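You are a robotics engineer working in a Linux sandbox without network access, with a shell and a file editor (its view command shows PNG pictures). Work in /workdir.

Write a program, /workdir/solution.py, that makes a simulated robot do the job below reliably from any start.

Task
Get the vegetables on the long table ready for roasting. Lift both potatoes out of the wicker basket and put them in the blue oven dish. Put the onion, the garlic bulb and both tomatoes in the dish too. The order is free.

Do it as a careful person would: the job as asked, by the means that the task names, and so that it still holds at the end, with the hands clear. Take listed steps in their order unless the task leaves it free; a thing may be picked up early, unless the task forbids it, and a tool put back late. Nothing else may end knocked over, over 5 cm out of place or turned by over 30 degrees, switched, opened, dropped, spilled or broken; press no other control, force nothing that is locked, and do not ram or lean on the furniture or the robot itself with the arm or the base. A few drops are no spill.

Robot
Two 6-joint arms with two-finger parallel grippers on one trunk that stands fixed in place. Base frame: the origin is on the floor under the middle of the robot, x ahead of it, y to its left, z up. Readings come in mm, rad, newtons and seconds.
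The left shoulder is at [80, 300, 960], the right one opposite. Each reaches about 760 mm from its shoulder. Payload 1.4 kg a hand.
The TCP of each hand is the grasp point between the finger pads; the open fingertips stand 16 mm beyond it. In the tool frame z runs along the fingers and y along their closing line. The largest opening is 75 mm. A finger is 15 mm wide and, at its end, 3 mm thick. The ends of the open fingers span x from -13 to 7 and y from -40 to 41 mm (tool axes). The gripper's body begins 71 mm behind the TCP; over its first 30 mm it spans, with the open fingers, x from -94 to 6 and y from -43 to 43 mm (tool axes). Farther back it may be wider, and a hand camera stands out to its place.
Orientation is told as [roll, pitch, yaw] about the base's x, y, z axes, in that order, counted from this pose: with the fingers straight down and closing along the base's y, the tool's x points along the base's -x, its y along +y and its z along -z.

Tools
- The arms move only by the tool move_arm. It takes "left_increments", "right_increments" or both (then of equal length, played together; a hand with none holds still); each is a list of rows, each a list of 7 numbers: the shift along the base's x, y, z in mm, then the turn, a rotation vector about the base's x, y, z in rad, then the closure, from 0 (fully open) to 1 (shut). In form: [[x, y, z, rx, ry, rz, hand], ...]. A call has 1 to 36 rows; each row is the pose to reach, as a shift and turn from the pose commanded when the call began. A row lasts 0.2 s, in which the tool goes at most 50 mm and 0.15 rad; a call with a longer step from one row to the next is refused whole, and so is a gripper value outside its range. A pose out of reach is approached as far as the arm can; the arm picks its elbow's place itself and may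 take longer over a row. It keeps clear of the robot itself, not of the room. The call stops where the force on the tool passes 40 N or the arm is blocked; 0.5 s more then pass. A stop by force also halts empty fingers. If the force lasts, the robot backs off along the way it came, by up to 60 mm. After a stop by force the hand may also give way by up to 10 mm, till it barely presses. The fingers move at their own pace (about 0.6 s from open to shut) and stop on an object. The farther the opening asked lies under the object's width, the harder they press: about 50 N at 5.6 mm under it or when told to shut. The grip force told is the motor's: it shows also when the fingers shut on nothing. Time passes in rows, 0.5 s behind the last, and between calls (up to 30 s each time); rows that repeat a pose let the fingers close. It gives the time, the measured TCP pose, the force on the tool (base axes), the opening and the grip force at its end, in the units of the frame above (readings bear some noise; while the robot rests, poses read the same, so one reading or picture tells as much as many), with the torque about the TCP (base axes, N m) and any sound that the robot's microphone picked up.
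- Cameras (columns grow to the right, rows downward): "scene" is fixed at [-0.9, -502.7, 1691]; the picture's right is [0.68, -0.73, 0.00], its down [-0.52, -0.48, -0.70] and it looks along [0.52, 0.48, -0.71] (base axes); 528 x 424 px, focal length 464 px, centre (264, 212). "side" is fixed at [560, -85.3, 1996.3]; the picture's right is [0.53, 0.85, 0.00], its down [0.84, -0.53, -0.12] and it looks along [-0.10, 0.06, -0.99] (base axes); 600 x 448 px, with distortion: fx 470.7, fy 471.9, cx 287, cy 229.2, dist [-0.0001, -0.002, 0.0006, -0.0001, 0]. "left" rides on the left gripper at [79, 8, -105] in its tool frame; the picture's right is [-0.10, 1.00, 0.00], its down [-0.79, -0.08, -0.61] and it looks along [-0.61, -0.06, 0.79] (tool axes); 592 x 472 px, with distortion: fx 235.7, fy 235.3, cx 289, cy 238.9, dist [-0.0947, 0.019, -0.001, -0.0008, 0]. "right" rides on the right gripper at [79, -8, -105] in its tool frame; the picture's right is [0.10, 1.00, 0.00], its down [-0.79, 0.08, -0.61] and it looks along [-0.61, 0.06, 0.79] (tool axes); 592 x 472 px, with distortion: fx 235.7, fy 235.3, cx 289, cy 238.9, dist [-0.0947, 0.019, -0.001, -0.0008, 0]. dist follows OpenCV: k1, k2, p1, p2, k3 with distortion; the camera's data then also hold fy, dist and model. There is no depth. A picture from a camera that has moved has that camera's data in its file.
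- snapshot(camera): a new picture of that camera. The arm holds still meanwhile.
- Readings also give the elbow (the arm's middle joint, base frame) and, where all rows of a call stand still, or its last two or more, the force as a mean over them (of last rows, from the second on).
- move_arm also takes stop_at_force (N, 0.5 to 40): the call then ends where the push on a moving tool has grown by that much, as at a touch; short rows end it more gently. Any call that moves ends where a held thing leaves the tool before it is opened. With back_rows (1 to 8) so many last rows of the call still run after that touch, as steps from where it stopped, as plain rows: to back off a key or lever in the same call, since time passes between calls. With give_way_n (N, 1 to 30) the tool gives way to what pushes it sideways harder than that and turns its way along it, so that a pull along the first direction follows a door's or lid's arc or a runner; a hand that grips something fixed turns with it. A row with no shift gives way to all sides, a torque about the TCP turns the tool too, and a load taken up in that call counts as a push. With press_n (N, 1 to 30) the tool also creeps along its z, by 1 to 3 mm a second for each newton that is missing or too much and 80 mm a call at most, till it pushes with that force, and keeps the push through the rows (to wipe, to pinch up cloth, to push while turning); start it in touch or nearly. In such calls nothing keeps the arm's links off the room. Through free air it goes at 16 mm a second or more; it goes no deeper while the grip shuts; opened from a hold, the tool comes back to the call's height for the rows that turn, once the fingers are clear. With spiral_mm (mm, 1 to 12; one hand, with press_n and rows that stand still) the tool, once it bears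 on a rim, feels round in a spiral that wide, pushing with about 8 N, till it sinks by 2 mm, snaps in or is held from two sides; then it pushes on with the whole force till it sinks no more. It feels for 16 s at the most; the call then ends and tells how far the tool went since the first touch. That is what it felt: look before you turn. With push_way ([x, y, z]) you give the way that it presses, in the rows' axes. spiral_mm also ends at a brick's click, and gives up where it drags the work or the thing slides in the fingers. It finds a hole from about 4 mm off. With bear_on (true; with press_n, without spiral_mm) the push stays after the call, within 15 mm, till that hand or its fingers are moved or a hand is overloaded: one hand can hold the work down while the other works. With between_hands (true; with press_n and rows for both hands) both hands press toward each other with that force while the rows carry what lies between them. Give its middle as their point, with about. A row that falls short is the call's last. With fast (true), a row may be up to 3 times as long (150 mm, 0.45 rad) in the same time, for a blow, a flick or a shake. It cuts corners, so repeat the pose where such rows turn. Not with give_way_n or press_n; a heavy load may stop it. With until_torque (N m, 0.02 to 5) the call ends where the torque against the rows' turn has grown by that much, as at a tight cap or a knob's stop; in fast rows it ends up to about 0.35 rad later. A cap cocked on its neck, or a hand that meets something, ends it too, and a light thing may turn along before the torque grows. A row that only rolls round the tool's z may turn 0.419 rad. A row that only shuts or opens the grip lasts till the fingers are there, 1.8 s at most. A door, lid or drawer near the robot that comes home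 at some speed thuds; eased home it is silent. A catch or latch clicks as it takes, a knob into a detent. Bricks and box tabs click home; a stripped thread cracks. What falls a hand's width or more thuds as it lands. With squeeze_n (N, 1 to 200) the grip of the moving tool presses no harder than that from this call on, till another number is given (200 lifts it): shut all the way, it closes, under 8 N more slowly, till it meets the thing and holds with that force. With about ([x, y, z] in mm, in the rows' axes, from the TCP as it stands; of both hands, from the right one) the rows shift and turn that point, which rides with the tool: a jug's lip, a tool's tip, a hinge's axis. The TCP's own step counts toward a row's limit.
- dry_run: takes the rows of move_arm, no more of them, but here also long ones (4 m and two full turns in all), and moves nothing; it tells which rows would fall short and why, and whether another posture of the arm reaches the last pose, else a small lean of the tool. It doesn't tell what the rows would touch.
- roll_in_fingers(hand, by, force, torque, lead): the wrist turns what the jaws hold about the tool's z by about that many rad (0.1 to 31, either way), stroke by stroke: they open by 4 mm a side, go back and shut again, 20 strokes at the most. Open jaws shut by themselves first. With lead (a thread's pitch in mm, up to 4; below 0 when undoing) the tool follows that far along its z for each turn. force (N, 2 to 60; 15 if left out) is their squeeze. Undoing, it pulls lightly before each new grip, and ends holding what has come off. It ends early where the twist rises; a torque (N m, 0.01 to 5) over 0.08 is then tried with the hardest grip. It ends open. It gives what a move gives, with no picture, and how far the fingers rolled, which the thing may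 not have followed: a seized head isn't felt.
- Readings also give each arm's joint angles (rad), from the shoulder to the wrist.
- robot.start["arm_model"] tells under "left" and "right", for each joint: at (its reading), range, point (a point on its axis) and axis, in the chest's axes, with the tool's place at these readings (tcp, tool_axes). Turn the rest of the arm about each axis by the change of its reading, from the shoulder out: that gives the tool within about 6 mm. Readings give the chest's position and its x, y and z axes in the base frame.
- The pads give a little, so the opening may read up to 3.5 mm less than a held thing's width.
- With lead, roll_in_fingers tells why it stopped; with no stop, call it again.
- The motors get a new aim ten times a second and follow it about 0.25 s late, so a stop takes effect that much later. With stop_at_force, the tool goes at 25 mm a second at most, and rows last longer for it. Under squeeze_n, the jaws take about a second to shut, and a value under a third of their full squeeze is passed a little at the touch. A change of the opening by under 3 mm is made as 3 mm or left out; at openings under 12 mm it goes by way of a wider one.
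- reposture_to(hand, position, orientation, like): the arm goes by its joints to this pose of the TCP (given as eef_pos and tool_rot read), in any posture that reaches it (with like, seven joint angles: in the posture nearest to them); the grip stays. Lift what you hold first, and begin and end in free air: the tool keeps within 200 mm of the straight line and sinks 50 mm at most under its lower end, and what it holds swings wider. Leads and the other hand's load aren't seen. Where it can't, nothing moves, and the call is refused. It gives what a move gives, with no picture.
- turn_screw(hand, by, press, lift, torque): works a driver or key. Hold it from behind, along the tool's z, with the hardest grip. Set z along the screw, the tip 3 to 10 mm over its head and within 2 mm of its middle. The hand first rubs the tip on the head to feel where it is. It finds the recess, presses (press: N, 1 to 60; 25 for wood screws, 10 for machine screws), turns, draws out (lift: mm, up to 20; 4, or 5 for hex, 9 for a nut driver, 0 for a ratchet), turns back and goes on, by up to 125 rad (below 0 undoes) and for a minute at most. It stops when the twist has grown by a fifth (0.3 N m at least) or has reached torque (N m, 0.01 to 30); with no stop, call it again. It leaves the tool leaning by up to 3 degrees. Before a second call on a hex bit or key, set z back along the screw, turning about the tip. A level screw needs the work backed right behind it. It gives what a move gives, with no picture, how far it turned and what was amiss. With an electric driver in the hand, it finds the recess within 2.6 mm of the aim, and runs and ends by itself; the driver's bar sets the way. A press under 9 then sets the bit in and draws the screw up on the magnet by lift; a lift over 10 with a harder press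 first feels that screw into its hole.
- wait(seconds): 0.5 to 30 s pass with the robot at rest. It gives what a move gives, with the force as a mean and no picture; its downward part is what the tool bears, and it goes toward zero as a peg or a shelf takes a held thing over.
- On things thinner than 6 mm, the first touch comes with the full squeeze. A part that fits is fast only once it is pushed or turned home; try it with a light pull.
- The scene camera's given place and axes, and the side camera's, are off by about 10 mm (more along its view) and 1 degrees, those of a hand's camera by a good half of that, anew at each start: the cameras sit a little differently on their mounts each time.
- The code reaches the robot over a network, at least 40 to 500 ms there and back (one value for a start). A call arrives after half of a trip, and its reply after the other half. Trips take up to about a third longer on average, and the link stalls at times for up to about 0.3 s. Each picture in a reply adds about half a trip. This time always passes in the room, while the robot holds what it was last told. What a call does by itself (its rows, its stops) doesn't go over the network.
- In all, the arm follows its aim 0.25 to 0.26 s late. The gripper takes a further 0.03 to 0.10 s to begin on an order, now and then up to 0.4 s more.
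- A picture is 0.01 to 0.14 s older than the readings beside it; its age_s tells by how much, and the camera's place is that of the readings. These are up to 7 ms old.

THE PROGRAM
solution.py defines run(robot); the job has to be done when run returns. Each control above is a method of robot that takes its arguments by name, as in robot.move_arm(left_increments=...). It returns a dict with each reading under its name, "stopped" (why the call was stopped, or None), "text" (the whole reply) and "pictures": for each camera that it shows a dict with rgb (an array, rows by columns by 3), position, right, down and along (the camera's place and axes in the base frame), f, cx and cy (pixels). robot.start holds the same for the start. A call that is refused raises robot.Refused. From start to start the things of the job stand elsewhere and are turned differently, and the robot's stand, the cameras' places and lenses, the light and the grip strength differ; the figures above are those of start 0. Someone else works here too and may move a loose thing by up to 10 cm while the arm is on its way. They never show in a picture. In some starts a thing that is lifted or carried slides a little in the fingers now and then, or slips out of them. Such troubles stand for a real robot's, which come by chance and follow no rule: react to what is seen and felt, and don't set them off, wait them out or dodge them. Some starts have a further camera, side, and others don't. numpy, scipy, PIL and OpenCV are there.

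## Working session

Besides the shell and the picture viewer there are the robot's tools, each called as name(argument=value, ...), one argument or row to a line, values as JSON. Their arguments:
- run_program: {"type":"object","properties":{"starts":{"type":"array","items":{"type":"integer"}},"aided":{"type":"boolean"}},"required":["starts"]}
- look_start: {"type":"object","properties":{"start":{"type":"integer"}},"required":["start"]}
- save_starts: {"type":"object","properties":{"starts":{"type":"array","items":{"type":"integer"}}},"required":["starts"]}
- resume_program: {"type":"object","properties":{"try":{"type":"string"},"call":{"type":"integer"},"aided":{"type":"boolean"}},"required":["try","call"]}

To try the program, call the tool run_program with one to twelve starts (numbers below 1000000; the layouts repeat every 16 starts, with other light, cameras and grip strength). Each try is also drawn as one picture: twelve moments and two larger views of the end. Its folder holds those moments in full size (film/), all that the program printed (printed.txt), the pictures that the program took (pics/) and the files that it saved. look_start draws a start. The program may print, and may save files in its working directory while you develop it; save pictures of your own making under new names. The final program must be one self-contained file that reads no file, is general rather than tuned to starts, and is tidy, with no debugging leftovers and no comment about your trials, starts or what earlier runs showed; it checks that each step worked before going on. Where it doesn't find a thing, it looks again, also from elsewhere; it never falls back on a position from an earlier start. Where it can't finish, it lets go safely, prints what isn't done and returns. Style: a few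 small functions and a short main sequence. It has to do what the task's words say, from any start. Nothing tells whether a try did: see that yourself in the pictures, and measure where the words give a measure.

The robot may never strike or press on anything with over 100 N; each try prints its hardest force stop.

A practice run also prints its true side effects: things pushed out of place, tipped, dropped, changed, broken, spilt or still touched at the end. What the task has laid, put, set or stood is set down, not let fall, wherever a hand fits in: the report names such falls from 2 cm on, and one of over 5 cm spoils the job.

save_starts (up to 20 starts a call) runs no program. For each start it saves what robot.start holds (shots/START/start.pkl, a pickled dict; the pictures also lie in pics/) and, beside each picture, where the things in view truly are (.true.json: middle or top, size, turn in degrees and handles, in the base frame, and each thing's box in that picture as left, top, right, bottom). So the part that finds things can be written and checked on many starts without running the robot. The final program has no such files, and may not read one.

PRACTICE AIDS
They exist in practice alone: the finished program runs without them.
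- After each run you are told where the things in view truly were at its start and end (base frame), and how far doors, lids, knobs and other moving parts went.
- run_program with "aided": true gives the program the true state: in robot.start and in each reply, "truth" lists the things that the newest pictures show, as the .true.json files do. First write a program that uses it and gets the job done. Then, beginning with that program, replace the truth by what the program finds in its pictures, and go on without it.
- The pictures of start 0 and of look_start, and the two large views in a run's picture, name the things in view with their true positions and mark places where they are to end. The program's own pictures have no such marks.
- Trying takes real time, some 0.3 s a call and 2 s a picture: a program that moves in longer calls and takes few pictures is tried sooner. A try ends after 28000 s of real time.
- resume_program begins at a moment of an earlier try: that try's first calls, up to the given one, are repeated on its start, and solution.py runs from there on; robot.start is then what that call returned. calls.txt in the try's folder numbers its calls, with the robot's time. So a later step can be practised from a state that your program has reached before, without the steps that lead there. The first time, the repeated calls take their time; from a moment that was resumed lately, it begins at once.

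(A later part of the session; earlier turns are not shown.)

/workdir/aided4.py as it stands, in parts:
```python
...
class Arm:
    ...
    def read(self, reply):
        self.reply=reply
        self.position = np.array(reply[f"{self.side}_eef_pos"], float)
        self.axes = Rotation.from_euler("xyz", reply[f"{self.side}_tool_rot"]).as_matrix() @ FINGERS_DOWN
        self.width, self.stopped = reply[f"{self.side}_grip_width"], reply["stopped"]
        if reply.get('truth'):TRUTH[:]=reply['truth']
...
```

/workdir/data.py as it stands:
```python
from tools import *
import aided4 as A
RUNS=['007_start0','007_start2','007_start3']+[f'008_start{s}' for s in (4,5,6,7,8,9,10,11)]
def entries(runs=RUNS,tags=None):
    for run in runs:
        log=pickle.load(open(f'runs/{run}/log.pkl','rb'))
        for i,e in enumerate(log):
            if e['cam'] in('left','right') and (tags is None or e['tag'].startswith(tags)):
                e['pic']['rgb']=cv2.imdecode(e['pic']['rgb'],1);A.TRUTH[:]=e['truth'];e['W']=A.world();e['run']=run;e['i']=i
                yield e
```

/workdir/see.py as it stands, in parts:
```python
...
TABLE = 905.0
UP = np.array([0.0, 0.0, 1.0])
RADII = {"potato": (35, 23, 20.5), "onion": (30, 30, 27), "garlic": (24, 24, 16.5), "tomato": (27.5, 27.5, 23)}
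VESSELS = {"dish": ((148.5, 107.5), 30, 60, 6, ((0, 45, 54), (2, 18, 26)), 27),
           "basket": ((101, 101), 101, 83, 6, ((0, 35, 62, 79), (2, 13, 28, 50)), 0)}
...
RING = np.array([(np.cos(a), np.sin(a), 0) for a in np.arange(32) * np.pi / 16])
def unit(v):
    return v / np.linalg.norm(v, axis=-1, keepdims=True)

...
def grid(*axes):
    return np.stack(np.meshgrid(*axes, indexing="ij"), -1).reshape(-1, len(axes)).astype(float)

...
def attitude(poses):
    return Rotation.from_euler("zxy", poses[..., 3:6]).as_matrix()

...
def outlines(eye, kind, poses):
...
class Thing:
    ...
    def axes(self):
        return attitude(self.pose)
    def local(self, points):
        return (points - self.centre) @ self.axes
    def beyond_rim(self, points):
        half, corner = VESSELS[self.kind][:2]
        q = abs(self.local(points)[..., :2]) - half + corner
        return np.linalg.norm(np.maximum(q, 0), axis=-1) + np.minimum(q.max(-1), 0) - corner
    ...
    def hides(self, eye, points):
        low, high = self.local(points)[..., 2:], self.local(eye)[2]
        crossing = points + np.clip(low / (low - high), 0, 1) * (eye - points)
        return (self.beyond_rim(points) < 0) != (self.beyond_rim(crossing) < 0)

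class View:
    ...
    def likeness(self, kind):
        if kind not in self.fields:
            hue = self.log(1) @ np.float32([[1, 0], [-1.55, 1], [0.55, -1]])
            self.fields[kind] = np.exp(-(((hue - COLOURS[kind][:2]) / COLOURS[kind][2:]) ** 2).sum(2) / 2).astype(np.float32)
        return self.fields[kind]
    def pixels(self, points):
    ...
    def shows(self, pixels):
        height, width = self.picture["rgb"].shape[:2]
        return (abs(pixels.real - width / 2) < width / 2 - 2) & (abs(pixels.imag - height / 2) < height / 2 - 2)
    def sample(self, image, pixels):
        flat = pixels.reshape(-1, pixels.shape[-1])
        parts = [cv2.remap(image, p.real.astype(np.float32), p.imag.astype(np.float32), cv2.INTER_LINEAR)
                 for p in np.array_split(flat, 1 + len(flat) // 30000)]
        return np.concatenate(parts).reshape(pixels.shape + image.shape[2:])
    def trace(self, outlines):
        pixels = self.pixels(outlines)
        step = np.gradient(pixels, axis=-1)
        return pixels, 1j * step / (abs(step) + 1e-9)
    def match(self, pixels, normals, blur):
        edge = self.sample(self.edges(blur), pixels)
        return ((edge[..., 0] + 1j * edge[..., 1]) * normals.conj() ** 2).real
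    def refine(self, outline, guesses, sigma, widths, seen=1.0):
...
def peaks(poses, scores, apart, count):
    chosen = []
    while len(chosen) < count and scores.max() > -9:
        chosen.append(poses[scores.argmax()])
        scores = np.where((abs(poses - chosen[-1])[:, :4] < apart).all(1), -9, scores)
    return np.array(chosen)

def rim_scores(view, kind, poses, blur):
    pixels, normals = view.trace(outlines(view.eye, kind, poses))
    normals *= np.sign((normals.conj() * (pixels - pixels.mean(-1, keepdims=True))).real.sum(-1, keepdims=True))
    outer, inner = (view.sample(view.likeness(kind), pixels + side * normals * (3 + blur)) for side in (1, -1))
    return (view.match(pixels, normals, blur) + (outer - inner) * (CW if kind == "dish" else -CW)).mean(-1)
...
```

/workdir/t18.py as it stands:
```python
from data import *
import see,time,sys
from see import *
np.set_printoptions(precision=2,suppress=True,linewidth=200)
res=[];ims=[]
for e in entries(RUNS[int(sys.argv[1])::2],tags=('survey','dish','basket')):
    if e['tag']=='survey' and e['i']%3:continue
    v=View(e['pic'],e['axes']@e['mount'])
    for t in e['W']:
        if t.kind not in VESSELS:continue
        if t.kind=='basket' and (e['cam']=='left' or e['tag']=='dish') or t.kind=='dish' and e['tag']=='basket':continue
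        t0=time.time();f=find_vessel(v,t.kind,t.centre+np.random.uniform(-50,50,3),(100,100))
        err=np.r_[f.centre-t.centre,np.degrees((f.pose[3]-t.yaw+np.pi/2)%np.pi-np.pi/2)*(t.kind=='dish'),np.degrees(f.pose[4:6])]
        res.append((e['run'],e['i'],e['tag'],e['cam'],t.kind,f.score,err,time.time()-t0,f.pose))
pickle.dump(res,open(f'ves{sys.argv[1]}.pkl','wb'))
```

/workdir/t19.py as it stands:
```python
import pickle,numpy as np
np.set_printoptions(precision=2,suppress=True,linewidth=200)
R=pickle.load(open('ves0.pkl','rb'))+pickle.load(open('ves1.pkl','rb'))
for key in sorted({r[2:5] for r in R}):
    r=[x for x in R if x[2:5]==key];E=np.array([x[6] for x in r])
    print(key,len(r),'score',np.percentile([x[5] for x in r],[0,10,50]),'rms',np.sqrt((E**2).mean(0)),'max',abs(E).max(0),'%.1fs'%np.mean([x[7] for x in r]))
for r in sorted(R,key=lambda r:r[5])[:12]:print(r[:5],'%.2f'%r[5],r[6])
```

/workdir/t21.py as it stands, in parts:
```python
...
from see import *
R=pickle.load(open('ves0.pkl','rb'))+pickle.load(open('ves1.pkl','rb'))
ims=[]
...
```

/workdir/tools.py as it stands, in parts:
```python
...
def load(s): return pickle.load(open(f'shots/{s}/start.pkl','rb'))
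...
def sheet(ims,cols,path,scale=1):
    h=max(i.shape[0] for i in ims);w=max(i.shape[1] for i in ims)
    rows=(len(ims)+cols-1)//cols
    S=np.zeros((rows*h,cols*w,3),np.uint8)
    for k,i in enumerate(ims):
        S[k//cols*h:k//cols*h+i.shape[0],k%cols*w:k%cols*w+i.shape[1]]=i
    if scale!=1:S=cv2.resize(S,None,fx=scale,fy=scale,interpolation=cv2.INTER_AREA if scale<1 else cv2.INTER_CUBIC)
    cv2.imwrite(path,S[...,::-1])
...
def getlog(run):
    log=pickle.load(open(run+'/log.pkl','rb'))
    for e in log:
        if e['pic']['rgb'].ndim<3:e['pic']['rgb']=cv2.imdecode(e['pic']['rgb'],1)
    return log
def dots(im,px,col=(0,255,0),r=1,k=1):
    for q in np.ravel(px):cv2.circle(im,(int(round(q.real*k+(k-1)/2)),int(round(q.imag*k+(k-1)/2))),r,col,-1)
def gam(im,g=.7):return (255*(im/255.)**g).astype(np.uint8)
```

View /workdir/v/a.png

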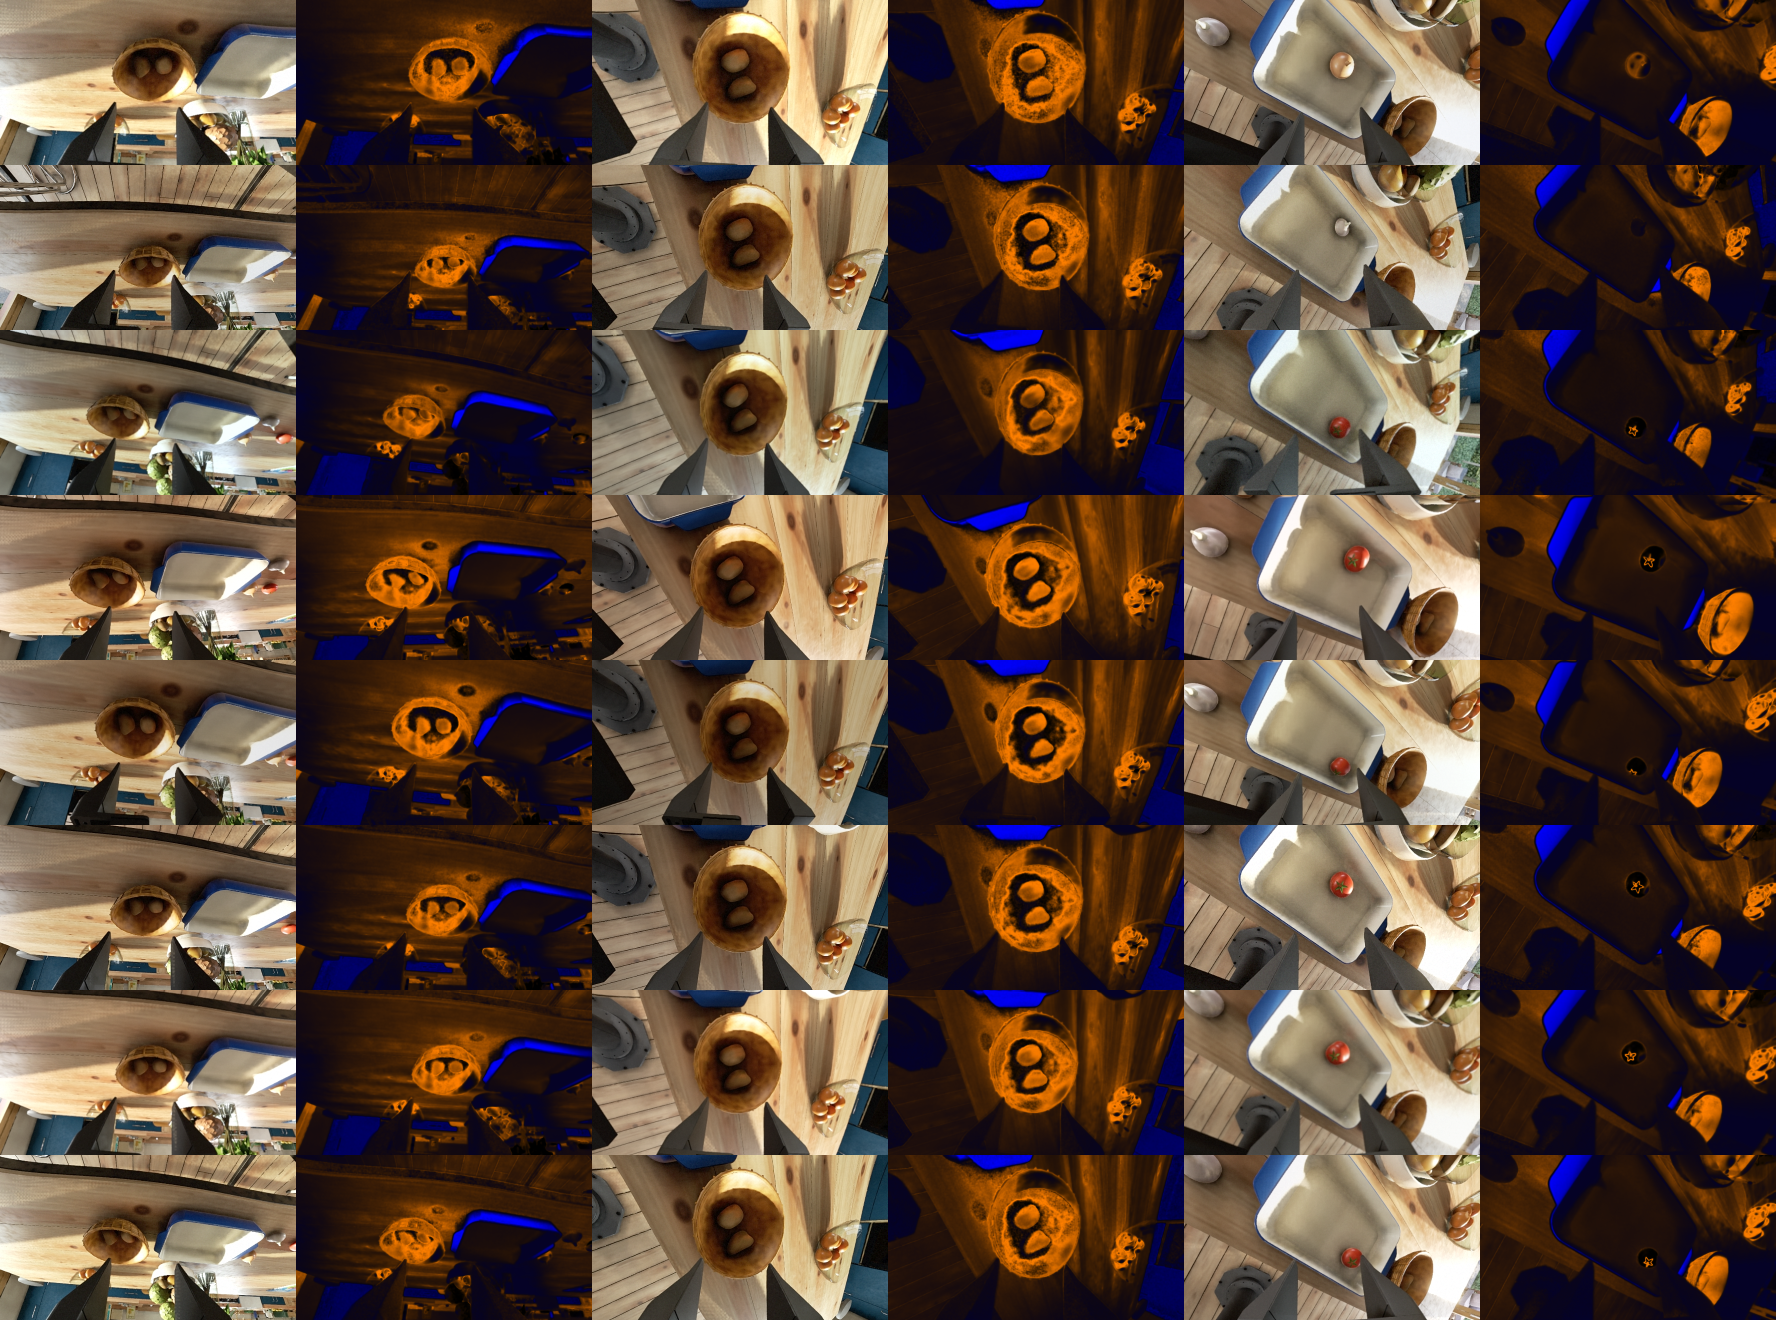

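```bash
cd /workdir && cat > t20.py <<'E'
from data import *
from see import *
R=pickle.load(open('ves0.pkl','rb'))+pickle.load(open('ves1.pkl','rb'))
pick=sorted(R,key=lambda r:r[5])[:6]+sorted([r for r in R if r[4]=='basket'],key=lambda r:-abs(r[6][:3]).max())[:3]+sorted([r for r in R if r[4]=='dish'],key=lambda r:-abs(r[6][:3]).max())[:5]+sorted([r for r in R if r[4]=='dish'],key=lambda r:-abs(r[6][4:]).max())[:2]
ims=[]
for r in pick:
    e=getlog('runs/'+r[0])[r[1]];v=View(e['pic'],e['axes']@e['mount']);im=gam(e['pic']['rgb'],.8)
    dots(im,v.pixels(outlines(v.eye,r[4],r[8])),r=2);cv2.putText(im,'%s %d %.2f'%(r[0],r[1],r[5]),(5,15),0,.6,(255,255,0),2);ims.append(im[:340])
sheet(ims,4,'v/a.png',.8)
E
python t20.py
```

```text
(no output)
```

View /workdir/v/a.png

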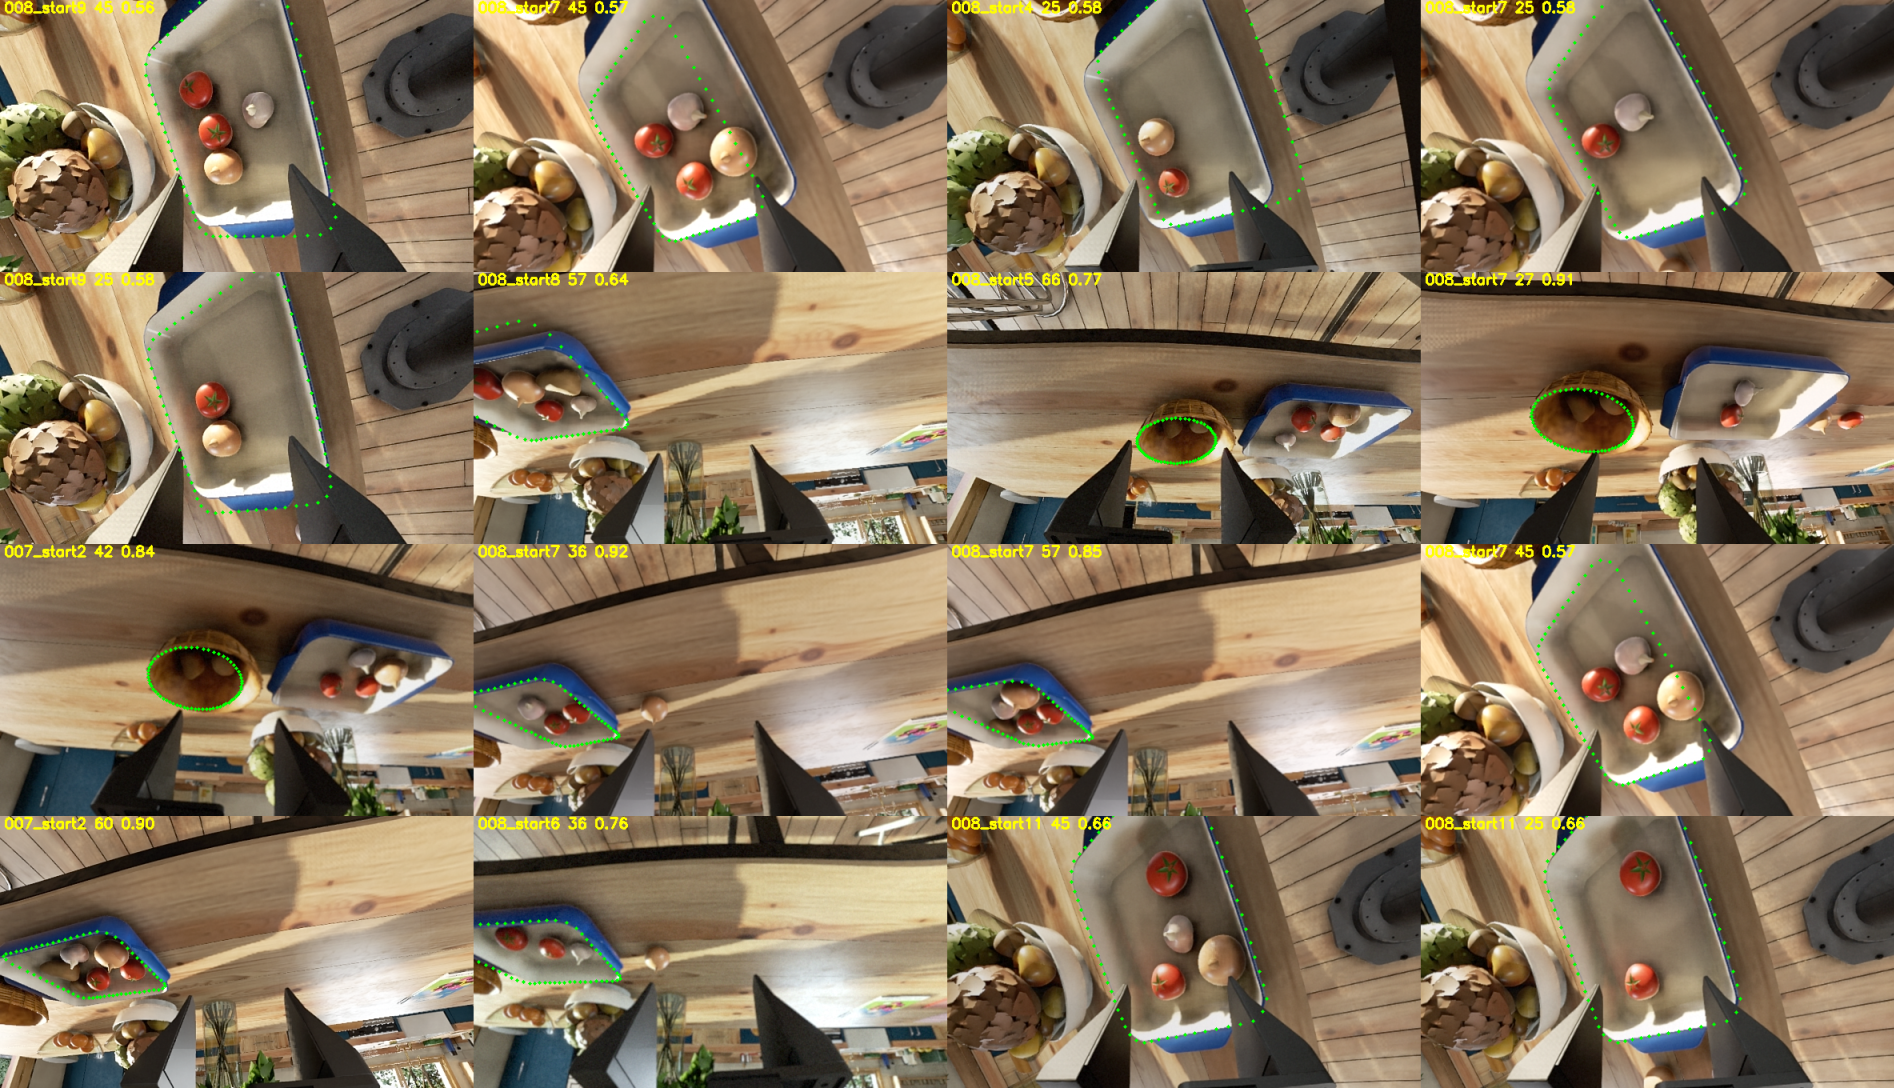

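```bash
cd /workdir && python - <<'E'
s=open('see.py').read()
a=s.index('def rim_scores(');
s=s[:a]+'''MARKS={"dish":grid((-165,-155,155,165),(-40,-20,0,20,40),(-3,)),"basket":70*RING}
def rim_scores(view, kind, poses, blur):
    edges = view.match(*view.trace(outlines(view.eye, kind, poses)), blur).mean(-1)
    marks = view.pixels(poses[:, None, :3] + MARKS[kind] @ attitude(poses).swapaxes(1, 2))
    return edges + 0.3 * view.sample(view.likeness(kind), marks).mean(-1)
def find_vessel(view, kind, around, span):
    yaws = np.arange(0, np.pi, 0.13) if kind == "dish" else [0]
    poses = grid(*[np.arange(a - s, a + s, 14) for a, s in zip(around, span)], TABLE + VESSELS[kind][2] + np.array([-15, 0, 15]), yaws, [0], [0], [1])
    poses = peaks(poses, rim_scores(view, kind, poses, 4), (15, 15, 1, 0.15), 150)
    sigma = np.array([25, 25, 15, 0.15 if kind == "dish" else 1e-3, 0.06, 0.06, 1e-3])
    poses = view.refine(lambda p: outlines(view.eye, kind, p), poses, sigma, (15, 9, 9, 5, 5, 3))
    scores = rim_scores(view, kind, poses, 1)
    return Thing(kind, poses[scores.argmax()], scores.max())
'''
open('see.py','w').write(s)
E
export OMP_NUM_THREADS=1; (python t18.py 0 & python t18.py 1; wait); python t19.py; python t20.py
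```

```text
('basket', 'right', 'basket') 25 score [0.97 1.   1.06] rms [ 5.3   5.39 14.28  0.    2.05  1.94] max [ 9.39 11.9  28.61  0.    5.06  4.87] 0.4s
('dish', 'left', 'dish') 41 score [0.81 0.83 0.97] rms [ 5.35  8.96 12.73  2.12  2.2   2.4 ] max [10.08 33.37 27.27  3.94  4.72  6.07] 0.8s
('dish', 'right', 'dish') 20 score [0.81 0.89 1.03] rms [6.07 8.93 8.57 2.03 1.47 2.29] max [22.1  23.62 13.84  3.    3.79  5.7 ] 0.8s
('survey', 'left', 'dish') 22 score [0.76 0.79 0.86] rms [20.72  9.64 15.36  2.54  2.    2.46] max [47.68 16.26 32.61  4.51  3.96  4.56] 0.8s
('survey', 'right', 'basket') 26 score [0.9  0.93 1.  ] rms [ 7.94  7.97 13.96  0.    1.88  2.32] max [19.2  16.46 33.15  0.    5.18  4.76] 0.2s
('survey', 'right', 'dish') 26 score [0.73 0.77 0.96] rms [12.81 10.47  9.37  2.03  1.93  1.9 ] max [41.92 25.3  17.74  4.84  5.45  4.44] 0.8s
('008_start4', 69, 'survey', 'right', 'dish') 0.73 [-18.17  -5.14  -4.57   1.63  -2.29   0.45]
('008_start6', 57, 'survey', 'left', 'dish') 0.76 [-35.06  14.56 -23.61  -4.51   3.69   3.61]
('007_start3', 60, 'survey', 'left', 'dish') 0.76 [-1.76 11.73 -3.07  2.77  1.73 -0.17]
('007_start3', 51, 'survey', 'right', 'dish') 0.76 [  0.79 -10.6   14.44   0.88  -0.24   0.31]
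('008_start4', 27, 'survey', 'right', 'dish') 0.76 [-14.3   -2.7   -8.94   2.53  -1.63   0.52]
('007_start3', 42, 'survey', 'right', 'dish') 0.77 [ -6.08 -12.03  17.74   2.83  -0.87   0.72]
('008_start10', 57, 'survey', 'left', 'dish') 0.79 [-16.73  16.26  12.2    1.28   0.69   2.64]
('007_start0', 60, 'survey', 'left', 'dish') 0.79 [-25.14  15.15  12.82  -0.56   0.16   2.42]
('008_start6', 36, 'survey', 'left', 'dish') 0.80 [-40.16  16.08 -22.3   -2.94   3.96   2.26]
('008_start7', 67, 'dish', 'right', 'dish') 0.81 [22.1   4.89 13.03  2.89 -0.2  -2.19]
('008_start10', 36, 'survey', 'left', 'dish') 0.81 [-13.86  12.18   9.81  -0.18  -0.24   1.69]
('008_start7', 35, 'dish', 'left', 'dish') 0.81 [ -6.51 -15.68  -4.77   2.22  -3.63  -1.82]
```

View /workdir/v/a.png

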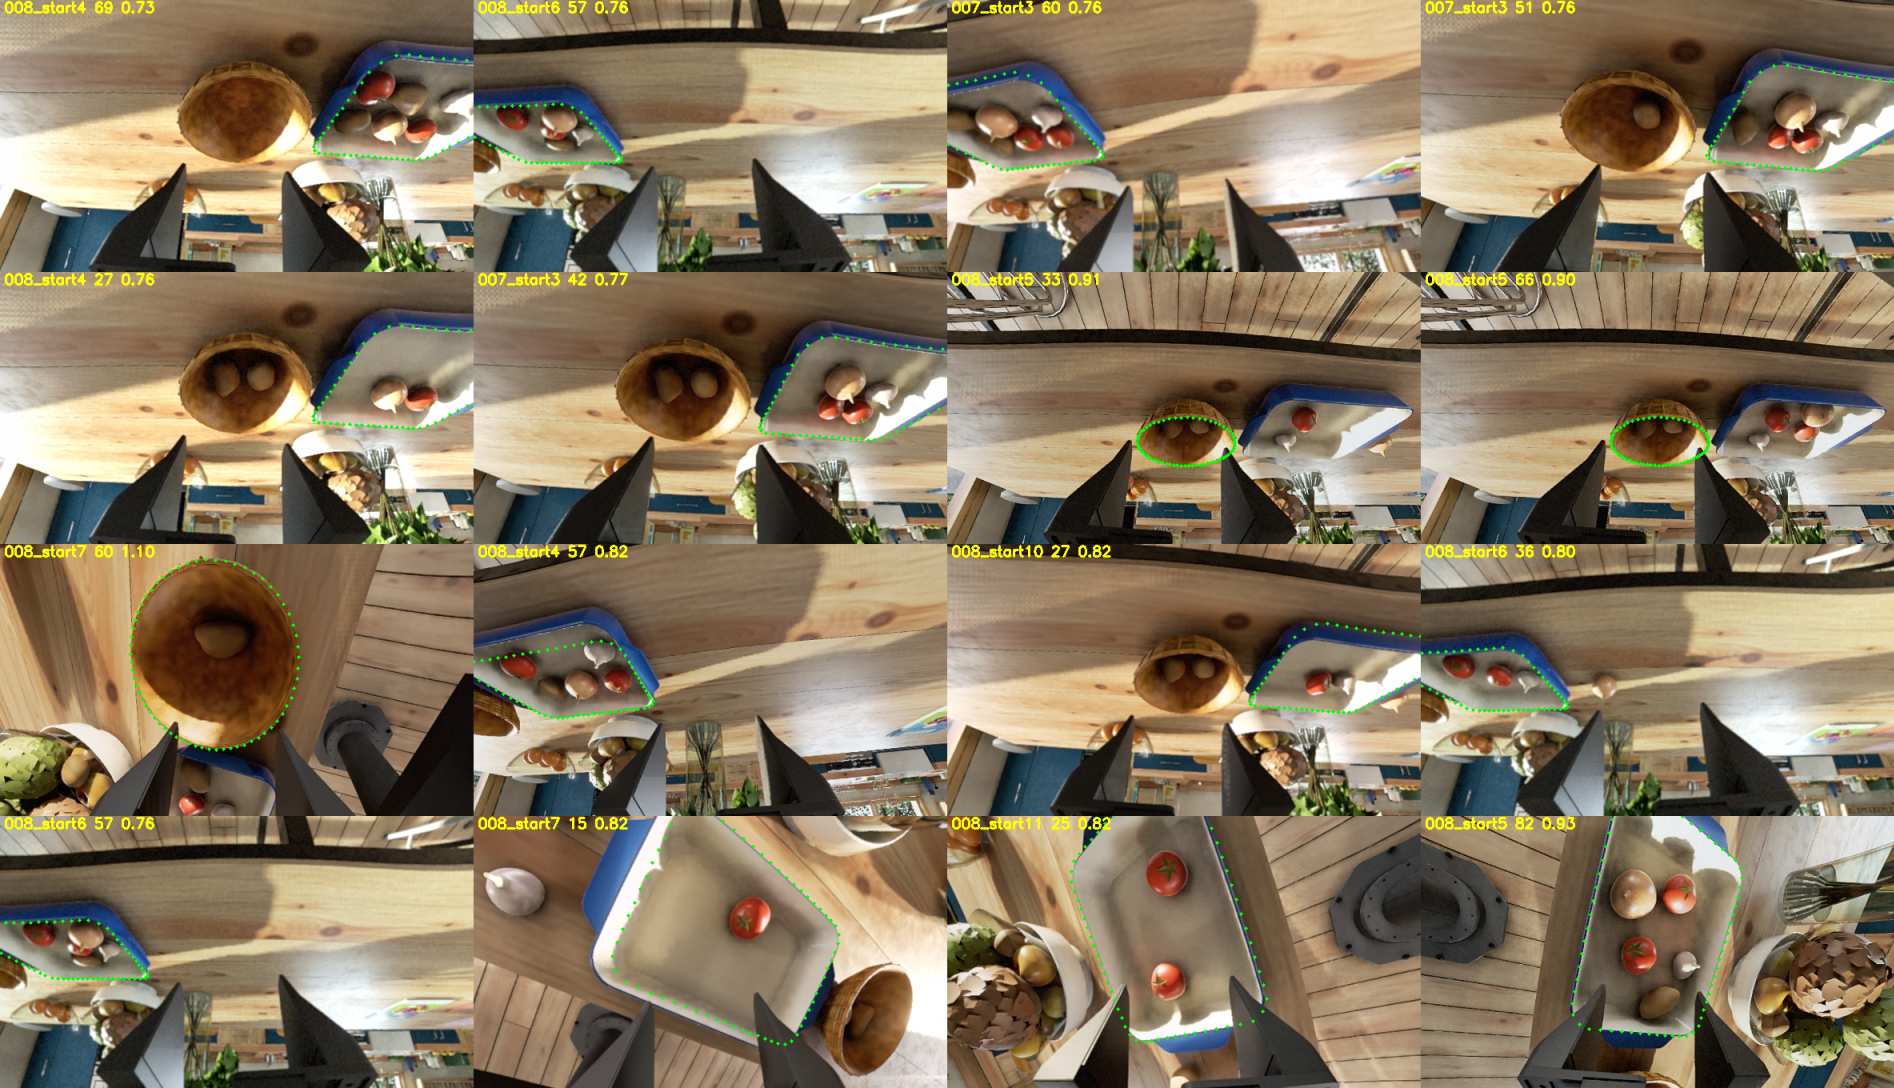

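```bash
cd /workdir && python - <<'E'
s=open('see.py').read()
a=s.index('def find_vessel(');
s=s[:a]+'''def find_vessel(view, kind, around, span):
    yaws = np.arange(0, np.pi, 0.13) if kind == "dish" else [0]
    poses = grid(*[np.arange(a - s, a + s, 14) for a, s in zip(around, span)], TABLE + VESSELS[kind][2] + np.array([-15, 0, 15]), yaws, [0], [0], [1])
    poses = peaks(poses, rim_scores(view, kind, poses, 4), (15, 15, 1, 0.15), 150)
    sigma = np.array([25, 25, 15, 0.1 if kind == "dish" else 1e-3, 0.05, 0.05, 1e-3])
    for _ in range(2):
        poses = view.refine(lambda p: outlines(view.eye, kind, p), poses, sigma, (15, 9, 9, 5, 5, 3))
        scores = rim_scores(view, kind, poses, 1)
        best = poses[scores.argmax()]
        poses = np.r_[best[:4], 0, 0, 1] + np.random.default_rng(0).normal(size=(100, 7)) * sigma * 0.6
        poses[0] = best
    return Thing(kind, best, scores.max())

def visible(view, points, vessels):
    return view.shows(view.pixels(points)) & ~np.any([v.hides(view.eye, points) for v in vessels], 0)

def features(view, kind, poses, vessels, blur):
    points = outlines(view.eye, kind, poses)
    pixels, normals = view.trace(points)
    middle = points.mean(1, keepdims=True)
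    def mean(values, seen):
        return (values * seen).sum(1) / (seen.sum(1) + 4)
    seen = visible(view, points, vessels)
    out=[mean(view.match(pixels, normals, blur), seen)]
    for size in (0.35,0.75, 1.3):
        ring = middle + size * (points - middle)
        out.append(mean(view.sample(view.likeness(kind), view.pixels(ring)), visible(view, ring, vessels)))
    return np.stack(out+[seen.mean(1)],-1)
WEIGHTS=np.array([1,.15,.25,-.2,0])
def candidates(view, kind, spots, vessels, count=12):
    yaws = np.arange(0, np.pi, np.pi / 6) if kind == "potato" else [0]
    poses = np.array([np.r_[spot + RADII[kind][2] * UP, yaw, 0, 0, 1] for spot in spots for yaw in yaws])
    blur = int(np.clip(600 / np.linalg.norm(spots.mean(0) - view.eye), 2, 4))
    poses = peaks(poses, features(view, kind, poses, vessels, blur) @ WEIGHTS, (12, 12, 99, 0.6), count)
    sigma = np.array([15, 15, 8, 0.3 if kind == "potato" else 1e-3, 1e-3, 1e-3, 0.04])
    poses = view.refine(lambda p: outlines(view.eye, kind, p), poses, sigma, (3 * blur, 2 * blur, 3), visible(view, outlines(view.eye, kind, poses), vessels))
    return poses, features(view, kind, poses, vessels, 1)
'''
open('see.py','w').write(s)
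E
cat > t24.py <<'E'
from data import *
import see,time,sys
from see import *
res=[]
for e in entries(RUNS[int(sys.argv[1])::2],tags=('survey','dish','basket')):
    if e['tag']=='survey' and (e['i']>40 or e['cam']=='right' and e['i']>6):continue
    v=View(e['pic'],e['axes']@e['mount']);t0=time.time()
    T={t.kind:t for t in e['W'] if t.kind in VESSELS}
    V={k:(find_vessel(v,k,t.centre,(50,50)) if k==e['tag'] else Thing(k,np.r_[t.centre,t.yaw,0,0,1])) for k,t in T.items()}
    if e['tag']=='survey':
        spots=grid(np.arange(340,720,6),np.arange(-100,650,6)*(1 if e['cam']=='left' else -1),[TABLE]);vs=list(V.values())
        spots=spots[np.all([x.beyond_rim(spots)>15 for x in vs],0)]
        true=[(t.kind,t.centre) for t in e['W'] if t.kind in RADII]
    else:
        x=V[e['tag']];vs=[x];spots=x.centre+grid(np.arange(-130,131,5),np.arange(-90,91,5),[VESSELS[x.kind][3]-VESSELS[x.kind][2]])@x.axes.T
        spots=spots[x.beyond_rim(spots)<-28];tv=T[x.kind]
        s=1 if np.cos(tv.yaw-x.pose[3])>0 else -1
        true=[(t.kind,x.centre+x.axes@((tv.local(t.centre)*(s,s,1)) if x.kind=='dish' else t.centre-tv.centre)) for t in e['W'] if t.kind in RADII]
    C={k:candidates(v,k,spots,vs,30) for k in RADII}
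    res.append(dict(run=e['run'],i=e['i'],tag=e['tag'],cam=e['cam'],V=V,vs=vs,true=true,C=C,t=time.time()-t0,eye=v.eye))
pickle.dump(res,open(f'veg{sys.argv[1]}.pkl','wb'))
E
export OMP_NUM_THREADS=1; time (python t18.py 0 & python t18.py 1; wait); python t19.py | head -6;  time (python t24.py 0 & python t24.py 1; wait)
```

```text
('basket', 'right', 'basket') 25 score [0.97 1.01 1.07] rms [ 5.35  5.31 14.21  0.    2.07  2.04] max [ 9.43 11.83 28.52  0.    5.    5.13] 0.5s
('dish', 'left', 'dish') 41 score [0.84 0.88 0.99] rms [ 4.96  7.99 13.8   2.14  2.38  2.54] max [ 9.54 18.04 28.07  4.06  5.66  5.07] 0.9s
('dish', 'right', 'dish') 20 score [0.9  0.93 1.05] rms [4.5  8.92 8.66 1.98 1.61 2.54] max [12.11 23.61 16.52  3.02  3.65  6.2 ] 0.9s
('survey', 'left', 'dish') 22 score [0.78 0.82 0.91] rms [32.91  9.73 13.   27.01  2.84  1.5 ] max [104.04  22.42  34.38  89.58   5.71   2.94] 0.8s
('survey', 'right', 'basket') 26 score [0.91 0.94 1.  ] rms [ 7.39  8.03 14.57  0.    1.82  2.18] max [15.81 16.49 34.09  0.    5.08  4.37] 0.2s
('survey', 'right', 'dish') 26 score [0.72 0.8  0.99] rms [10.42  9.92 10.64  2.04  2.13  1.96] max [29.47 22.32 16.88  4.71  5.99  4.67] 0.8s
real	1m4.217s
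user	1m50.132s
sys	0m4.119s

real	4m37.208s
user	7m56.994s
sys	0m17.784s
```

```bash
cd /workdir && cat > t25.py <<'E'
from data import *
import see
from see import *
np.set_printoptions(precision=2,suppress=True,linewidth=200)
R=pickle.load(open('veg0.pkl','rb'))+pickle.load(open('veg1.pkl','rb'))
W=see.WEIGHTS
def off(r,p,c):
    a,b=unit(p-r['eye']),unit(c-r['eye']);return np.linalg.norm(a-b,axis=-1)*np.linalg.norm(c-r['eye'])
S={};bad=[]
for r in R:
    g=r['tag']+('-'+r['cam'] if r['tag']=='survey' else '')
    if r['tag']=='dish' and r['run'].startswith('007'):continue
    inreg=lambda c:(all(x.beyond_rim(c)>0 for x in r['vs']) and c[1]*(1 if r['cam']=='left' else -1)>-100) if r['tag']=='survey' else r['vs'][0].beyond_rim(c)<0
    tol=36 if r['tag']=='survey' else 22
    for k,(P,F) in r['C'].items():
        s=F@W;d=S.setdefault((g,k),dict(true=[],other=[],bg=[],t=[],err=[],F=[]));d['t'].append(r['t'])
        same=np.zeros(len(P),bool);oth=same.copy()
        for kk,c in r['true']:
            m=off(r,P[:,:3],c)<tol
            if kk==k:
                same|=m
                if inreg(c):
                    d['true'].append(s[m].max() if m.any() else 0)
                    if m.any():j=np.where(m,s,-9).argmax();d['err'].append(P[j,:3]-c);d['F'].append(F[j])
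                    bad.append((d['true'][-1],'true',r,k,c))
            else:oth|=m
        d['other'].append(np.r_[0,s[oth&~same]].max());j=np.where(~oth&~same,s,-9).argmax();d['bg'].append(s[j]);bad.append((-s[j],'bg',r,k,P[j]))
if __name__=='__main__':
  for key,d in sorted(S.items()):
    print(key,len(d['true']),'true',np.percentile(d['true'] or [0],[0,10,50]),'other',np.percentile(d['other'],[50,90,100]),'bg',np.percentile(d['bg'],[50,90,100]),'err',np.sqrt(np.mean(np.square(d['err'] or [[0]]),0)),'F',np.mean(d['F'] or [[0]],0),'%.1fs'%np.mean(d['t']))
E
python t25.py
```

```text
('basket', 'garlic') 0 true [0. 0. 0.] other [0.54 0.6  0.62] bg [0.29 0.33 0.34] err [0.] F [0.] 1.0s
('basket', 'onion') 0 true [0. 0. 0.] other [0.55 0.6  0.64] bg [0.24 0.27 0.32] err [0.] F [0.] 1.0s
('basket', 'potato') 42 true [0.62 0.65 0.76] other [0. 0. 0.] bg [0.38 0.43 0.46] err [6.48 2.03 3.46] F [0.64 0.57 0.35 0.   1.  ] 1.0s
('basket', 'tomato') 0 true [0. 0. 0.] other [0.44 0.47 0.48] bg [0.37 0.5  0.55] err [0.] F [0.] 1.0s
('dish', 'garlic') 41 true [0.59 0.67 0.91] other [0.58 0.71 0.83] bg [0.3  0.38 0.53] err [1.79 1.67 4.62] F [0.7  0.52 0.47 0.07 1.  ] 1.7s
('dish', 'onion') 30 true [0.62 0.7  0.94] other [0.73 0.8  0.87] bg [0.31 0.37 0.45] err [3.12 1.98 2.77] F [0.8  0.32 0.31 0.14 1.  ] 1.7s
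('dish', 'potato') 24 true [0.57 0.62 0.72] other [0.57 0.66 0.76] bg [0.37 0.45 0.49] err [3.15 3.28 2.96] F [0.59 0.47 0.5  0.12 1.  ] 1.7s
('dish', 'tomato') 84 true [0.62 0.78 0.9 ] other [0.63 0.91 0.95] bg [0.31 0.35 0.41] err [2.79 1.79 3.31] F [0.72 0.44 0.49 0.04 1.  ] 1.7s
('survey-left', 'garlic') 28 true [0.77 0.8  0.86] other [0.41 0.57 0.76] bg [0.62 0.69 0.73] err [20.56  8.37  5.54] F [0.6  0.77 0.6  0.05 1.  ] 7.0s
('survey-left', 'onion') 38 true [0.   0.38 0.56] other [0.38 0.61 0.67] bg [0.47 0.55 0.6 ] err [28.53  7.38  1.64] F [0.48 0.49 0.3  0.38 1.  ] 7.0s
('survey-left', 'potato') 0 true [0. 0. 0.] other [0.49 0.59 0.79] bg [0.52 0.57 0.7 ] err [0.] F [0.] 7.0s
('survey-left', 'tomato') 46 true [0.56 0.6  0.73] other [0.57 0.63 0.64] bg [0.46 0.53 0.71] err [19.7   9.68  3.29] F [0.59 0.53 0.3  0.08 0.99] 7.0s
('survey-right', 'garlic') 0 true [0. 0. 0.] other [0. 0. 0.] bg [0.61 0.66 0.69] err [0.] F [0.] 5.4s
('survey-right', 'onion') 0 true [0. 0. 0.] other [0. 0. 0.] bg [0.5 0.6 0.6] err [0.] F [0.] 5.4s
('survey-right', 'potato') 0 true [0. 0. 0.] other [0. 0. 0.] bg [0.57 0.62 0.71] err [0.] F [0.] 5.4s
('survey-right', 'tomato') 0 true [0. 0. 0.] other [0. 0. 0.] bg [0.52 0.63 0.65] err [0.] F [0.] 5.4s
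```

```bash
cd /workdir && cat > t26.py <<'E'
from t25 import *
import sys
tag=sys.argv[1]
B=[b for b in bad if b[2]['tag']==tag]
def show(b):
    _,what,r,k,c=b;e=getlog('runs/'+r['run'])[r['i']];v=View(e['pic'],e['axes']@e['mount']);P,F=r['C'][k]
    p=P[off(r,P[:,:3],c[:3]).argmin()]
    im=cv2.resize(gam(e['pic']['rgb'],.8),None,fx=2,fy=2,interpolation=cv2.INTER_CUBIC);dots(im,v.pixels(outlines(v.eye,k,p)),k=2)
    q=v.pixels(c[:3]);im=cv2.getRectSubPix(im,(240,240),(q.real*2,q.imag*2));cv2.putText(im,'%s %s %.2f'%(what,k,abs(b[0])),(3,15),0,.55,(255,255,0),2);cv2.putText(im,'%s %d %s'%(r['run'][2:],r['i'],c[:2].astype(int)),(3,235),0,.45,(255,255,0),1);return im
ims=[show(b) for b in sorted([b for b in B if b[1]=='true'],key=lambda b:b[0])[:16]]
for k in RADII:ims+=[show(b) for b in sorted([b for b in B if b[1]=='bg' and b[3]==k],key=lambda b:b[0])[:12:2]]
sheet(ims,8,'v/a.png')
E
python t26.py survey
```

```text
(no output)
```

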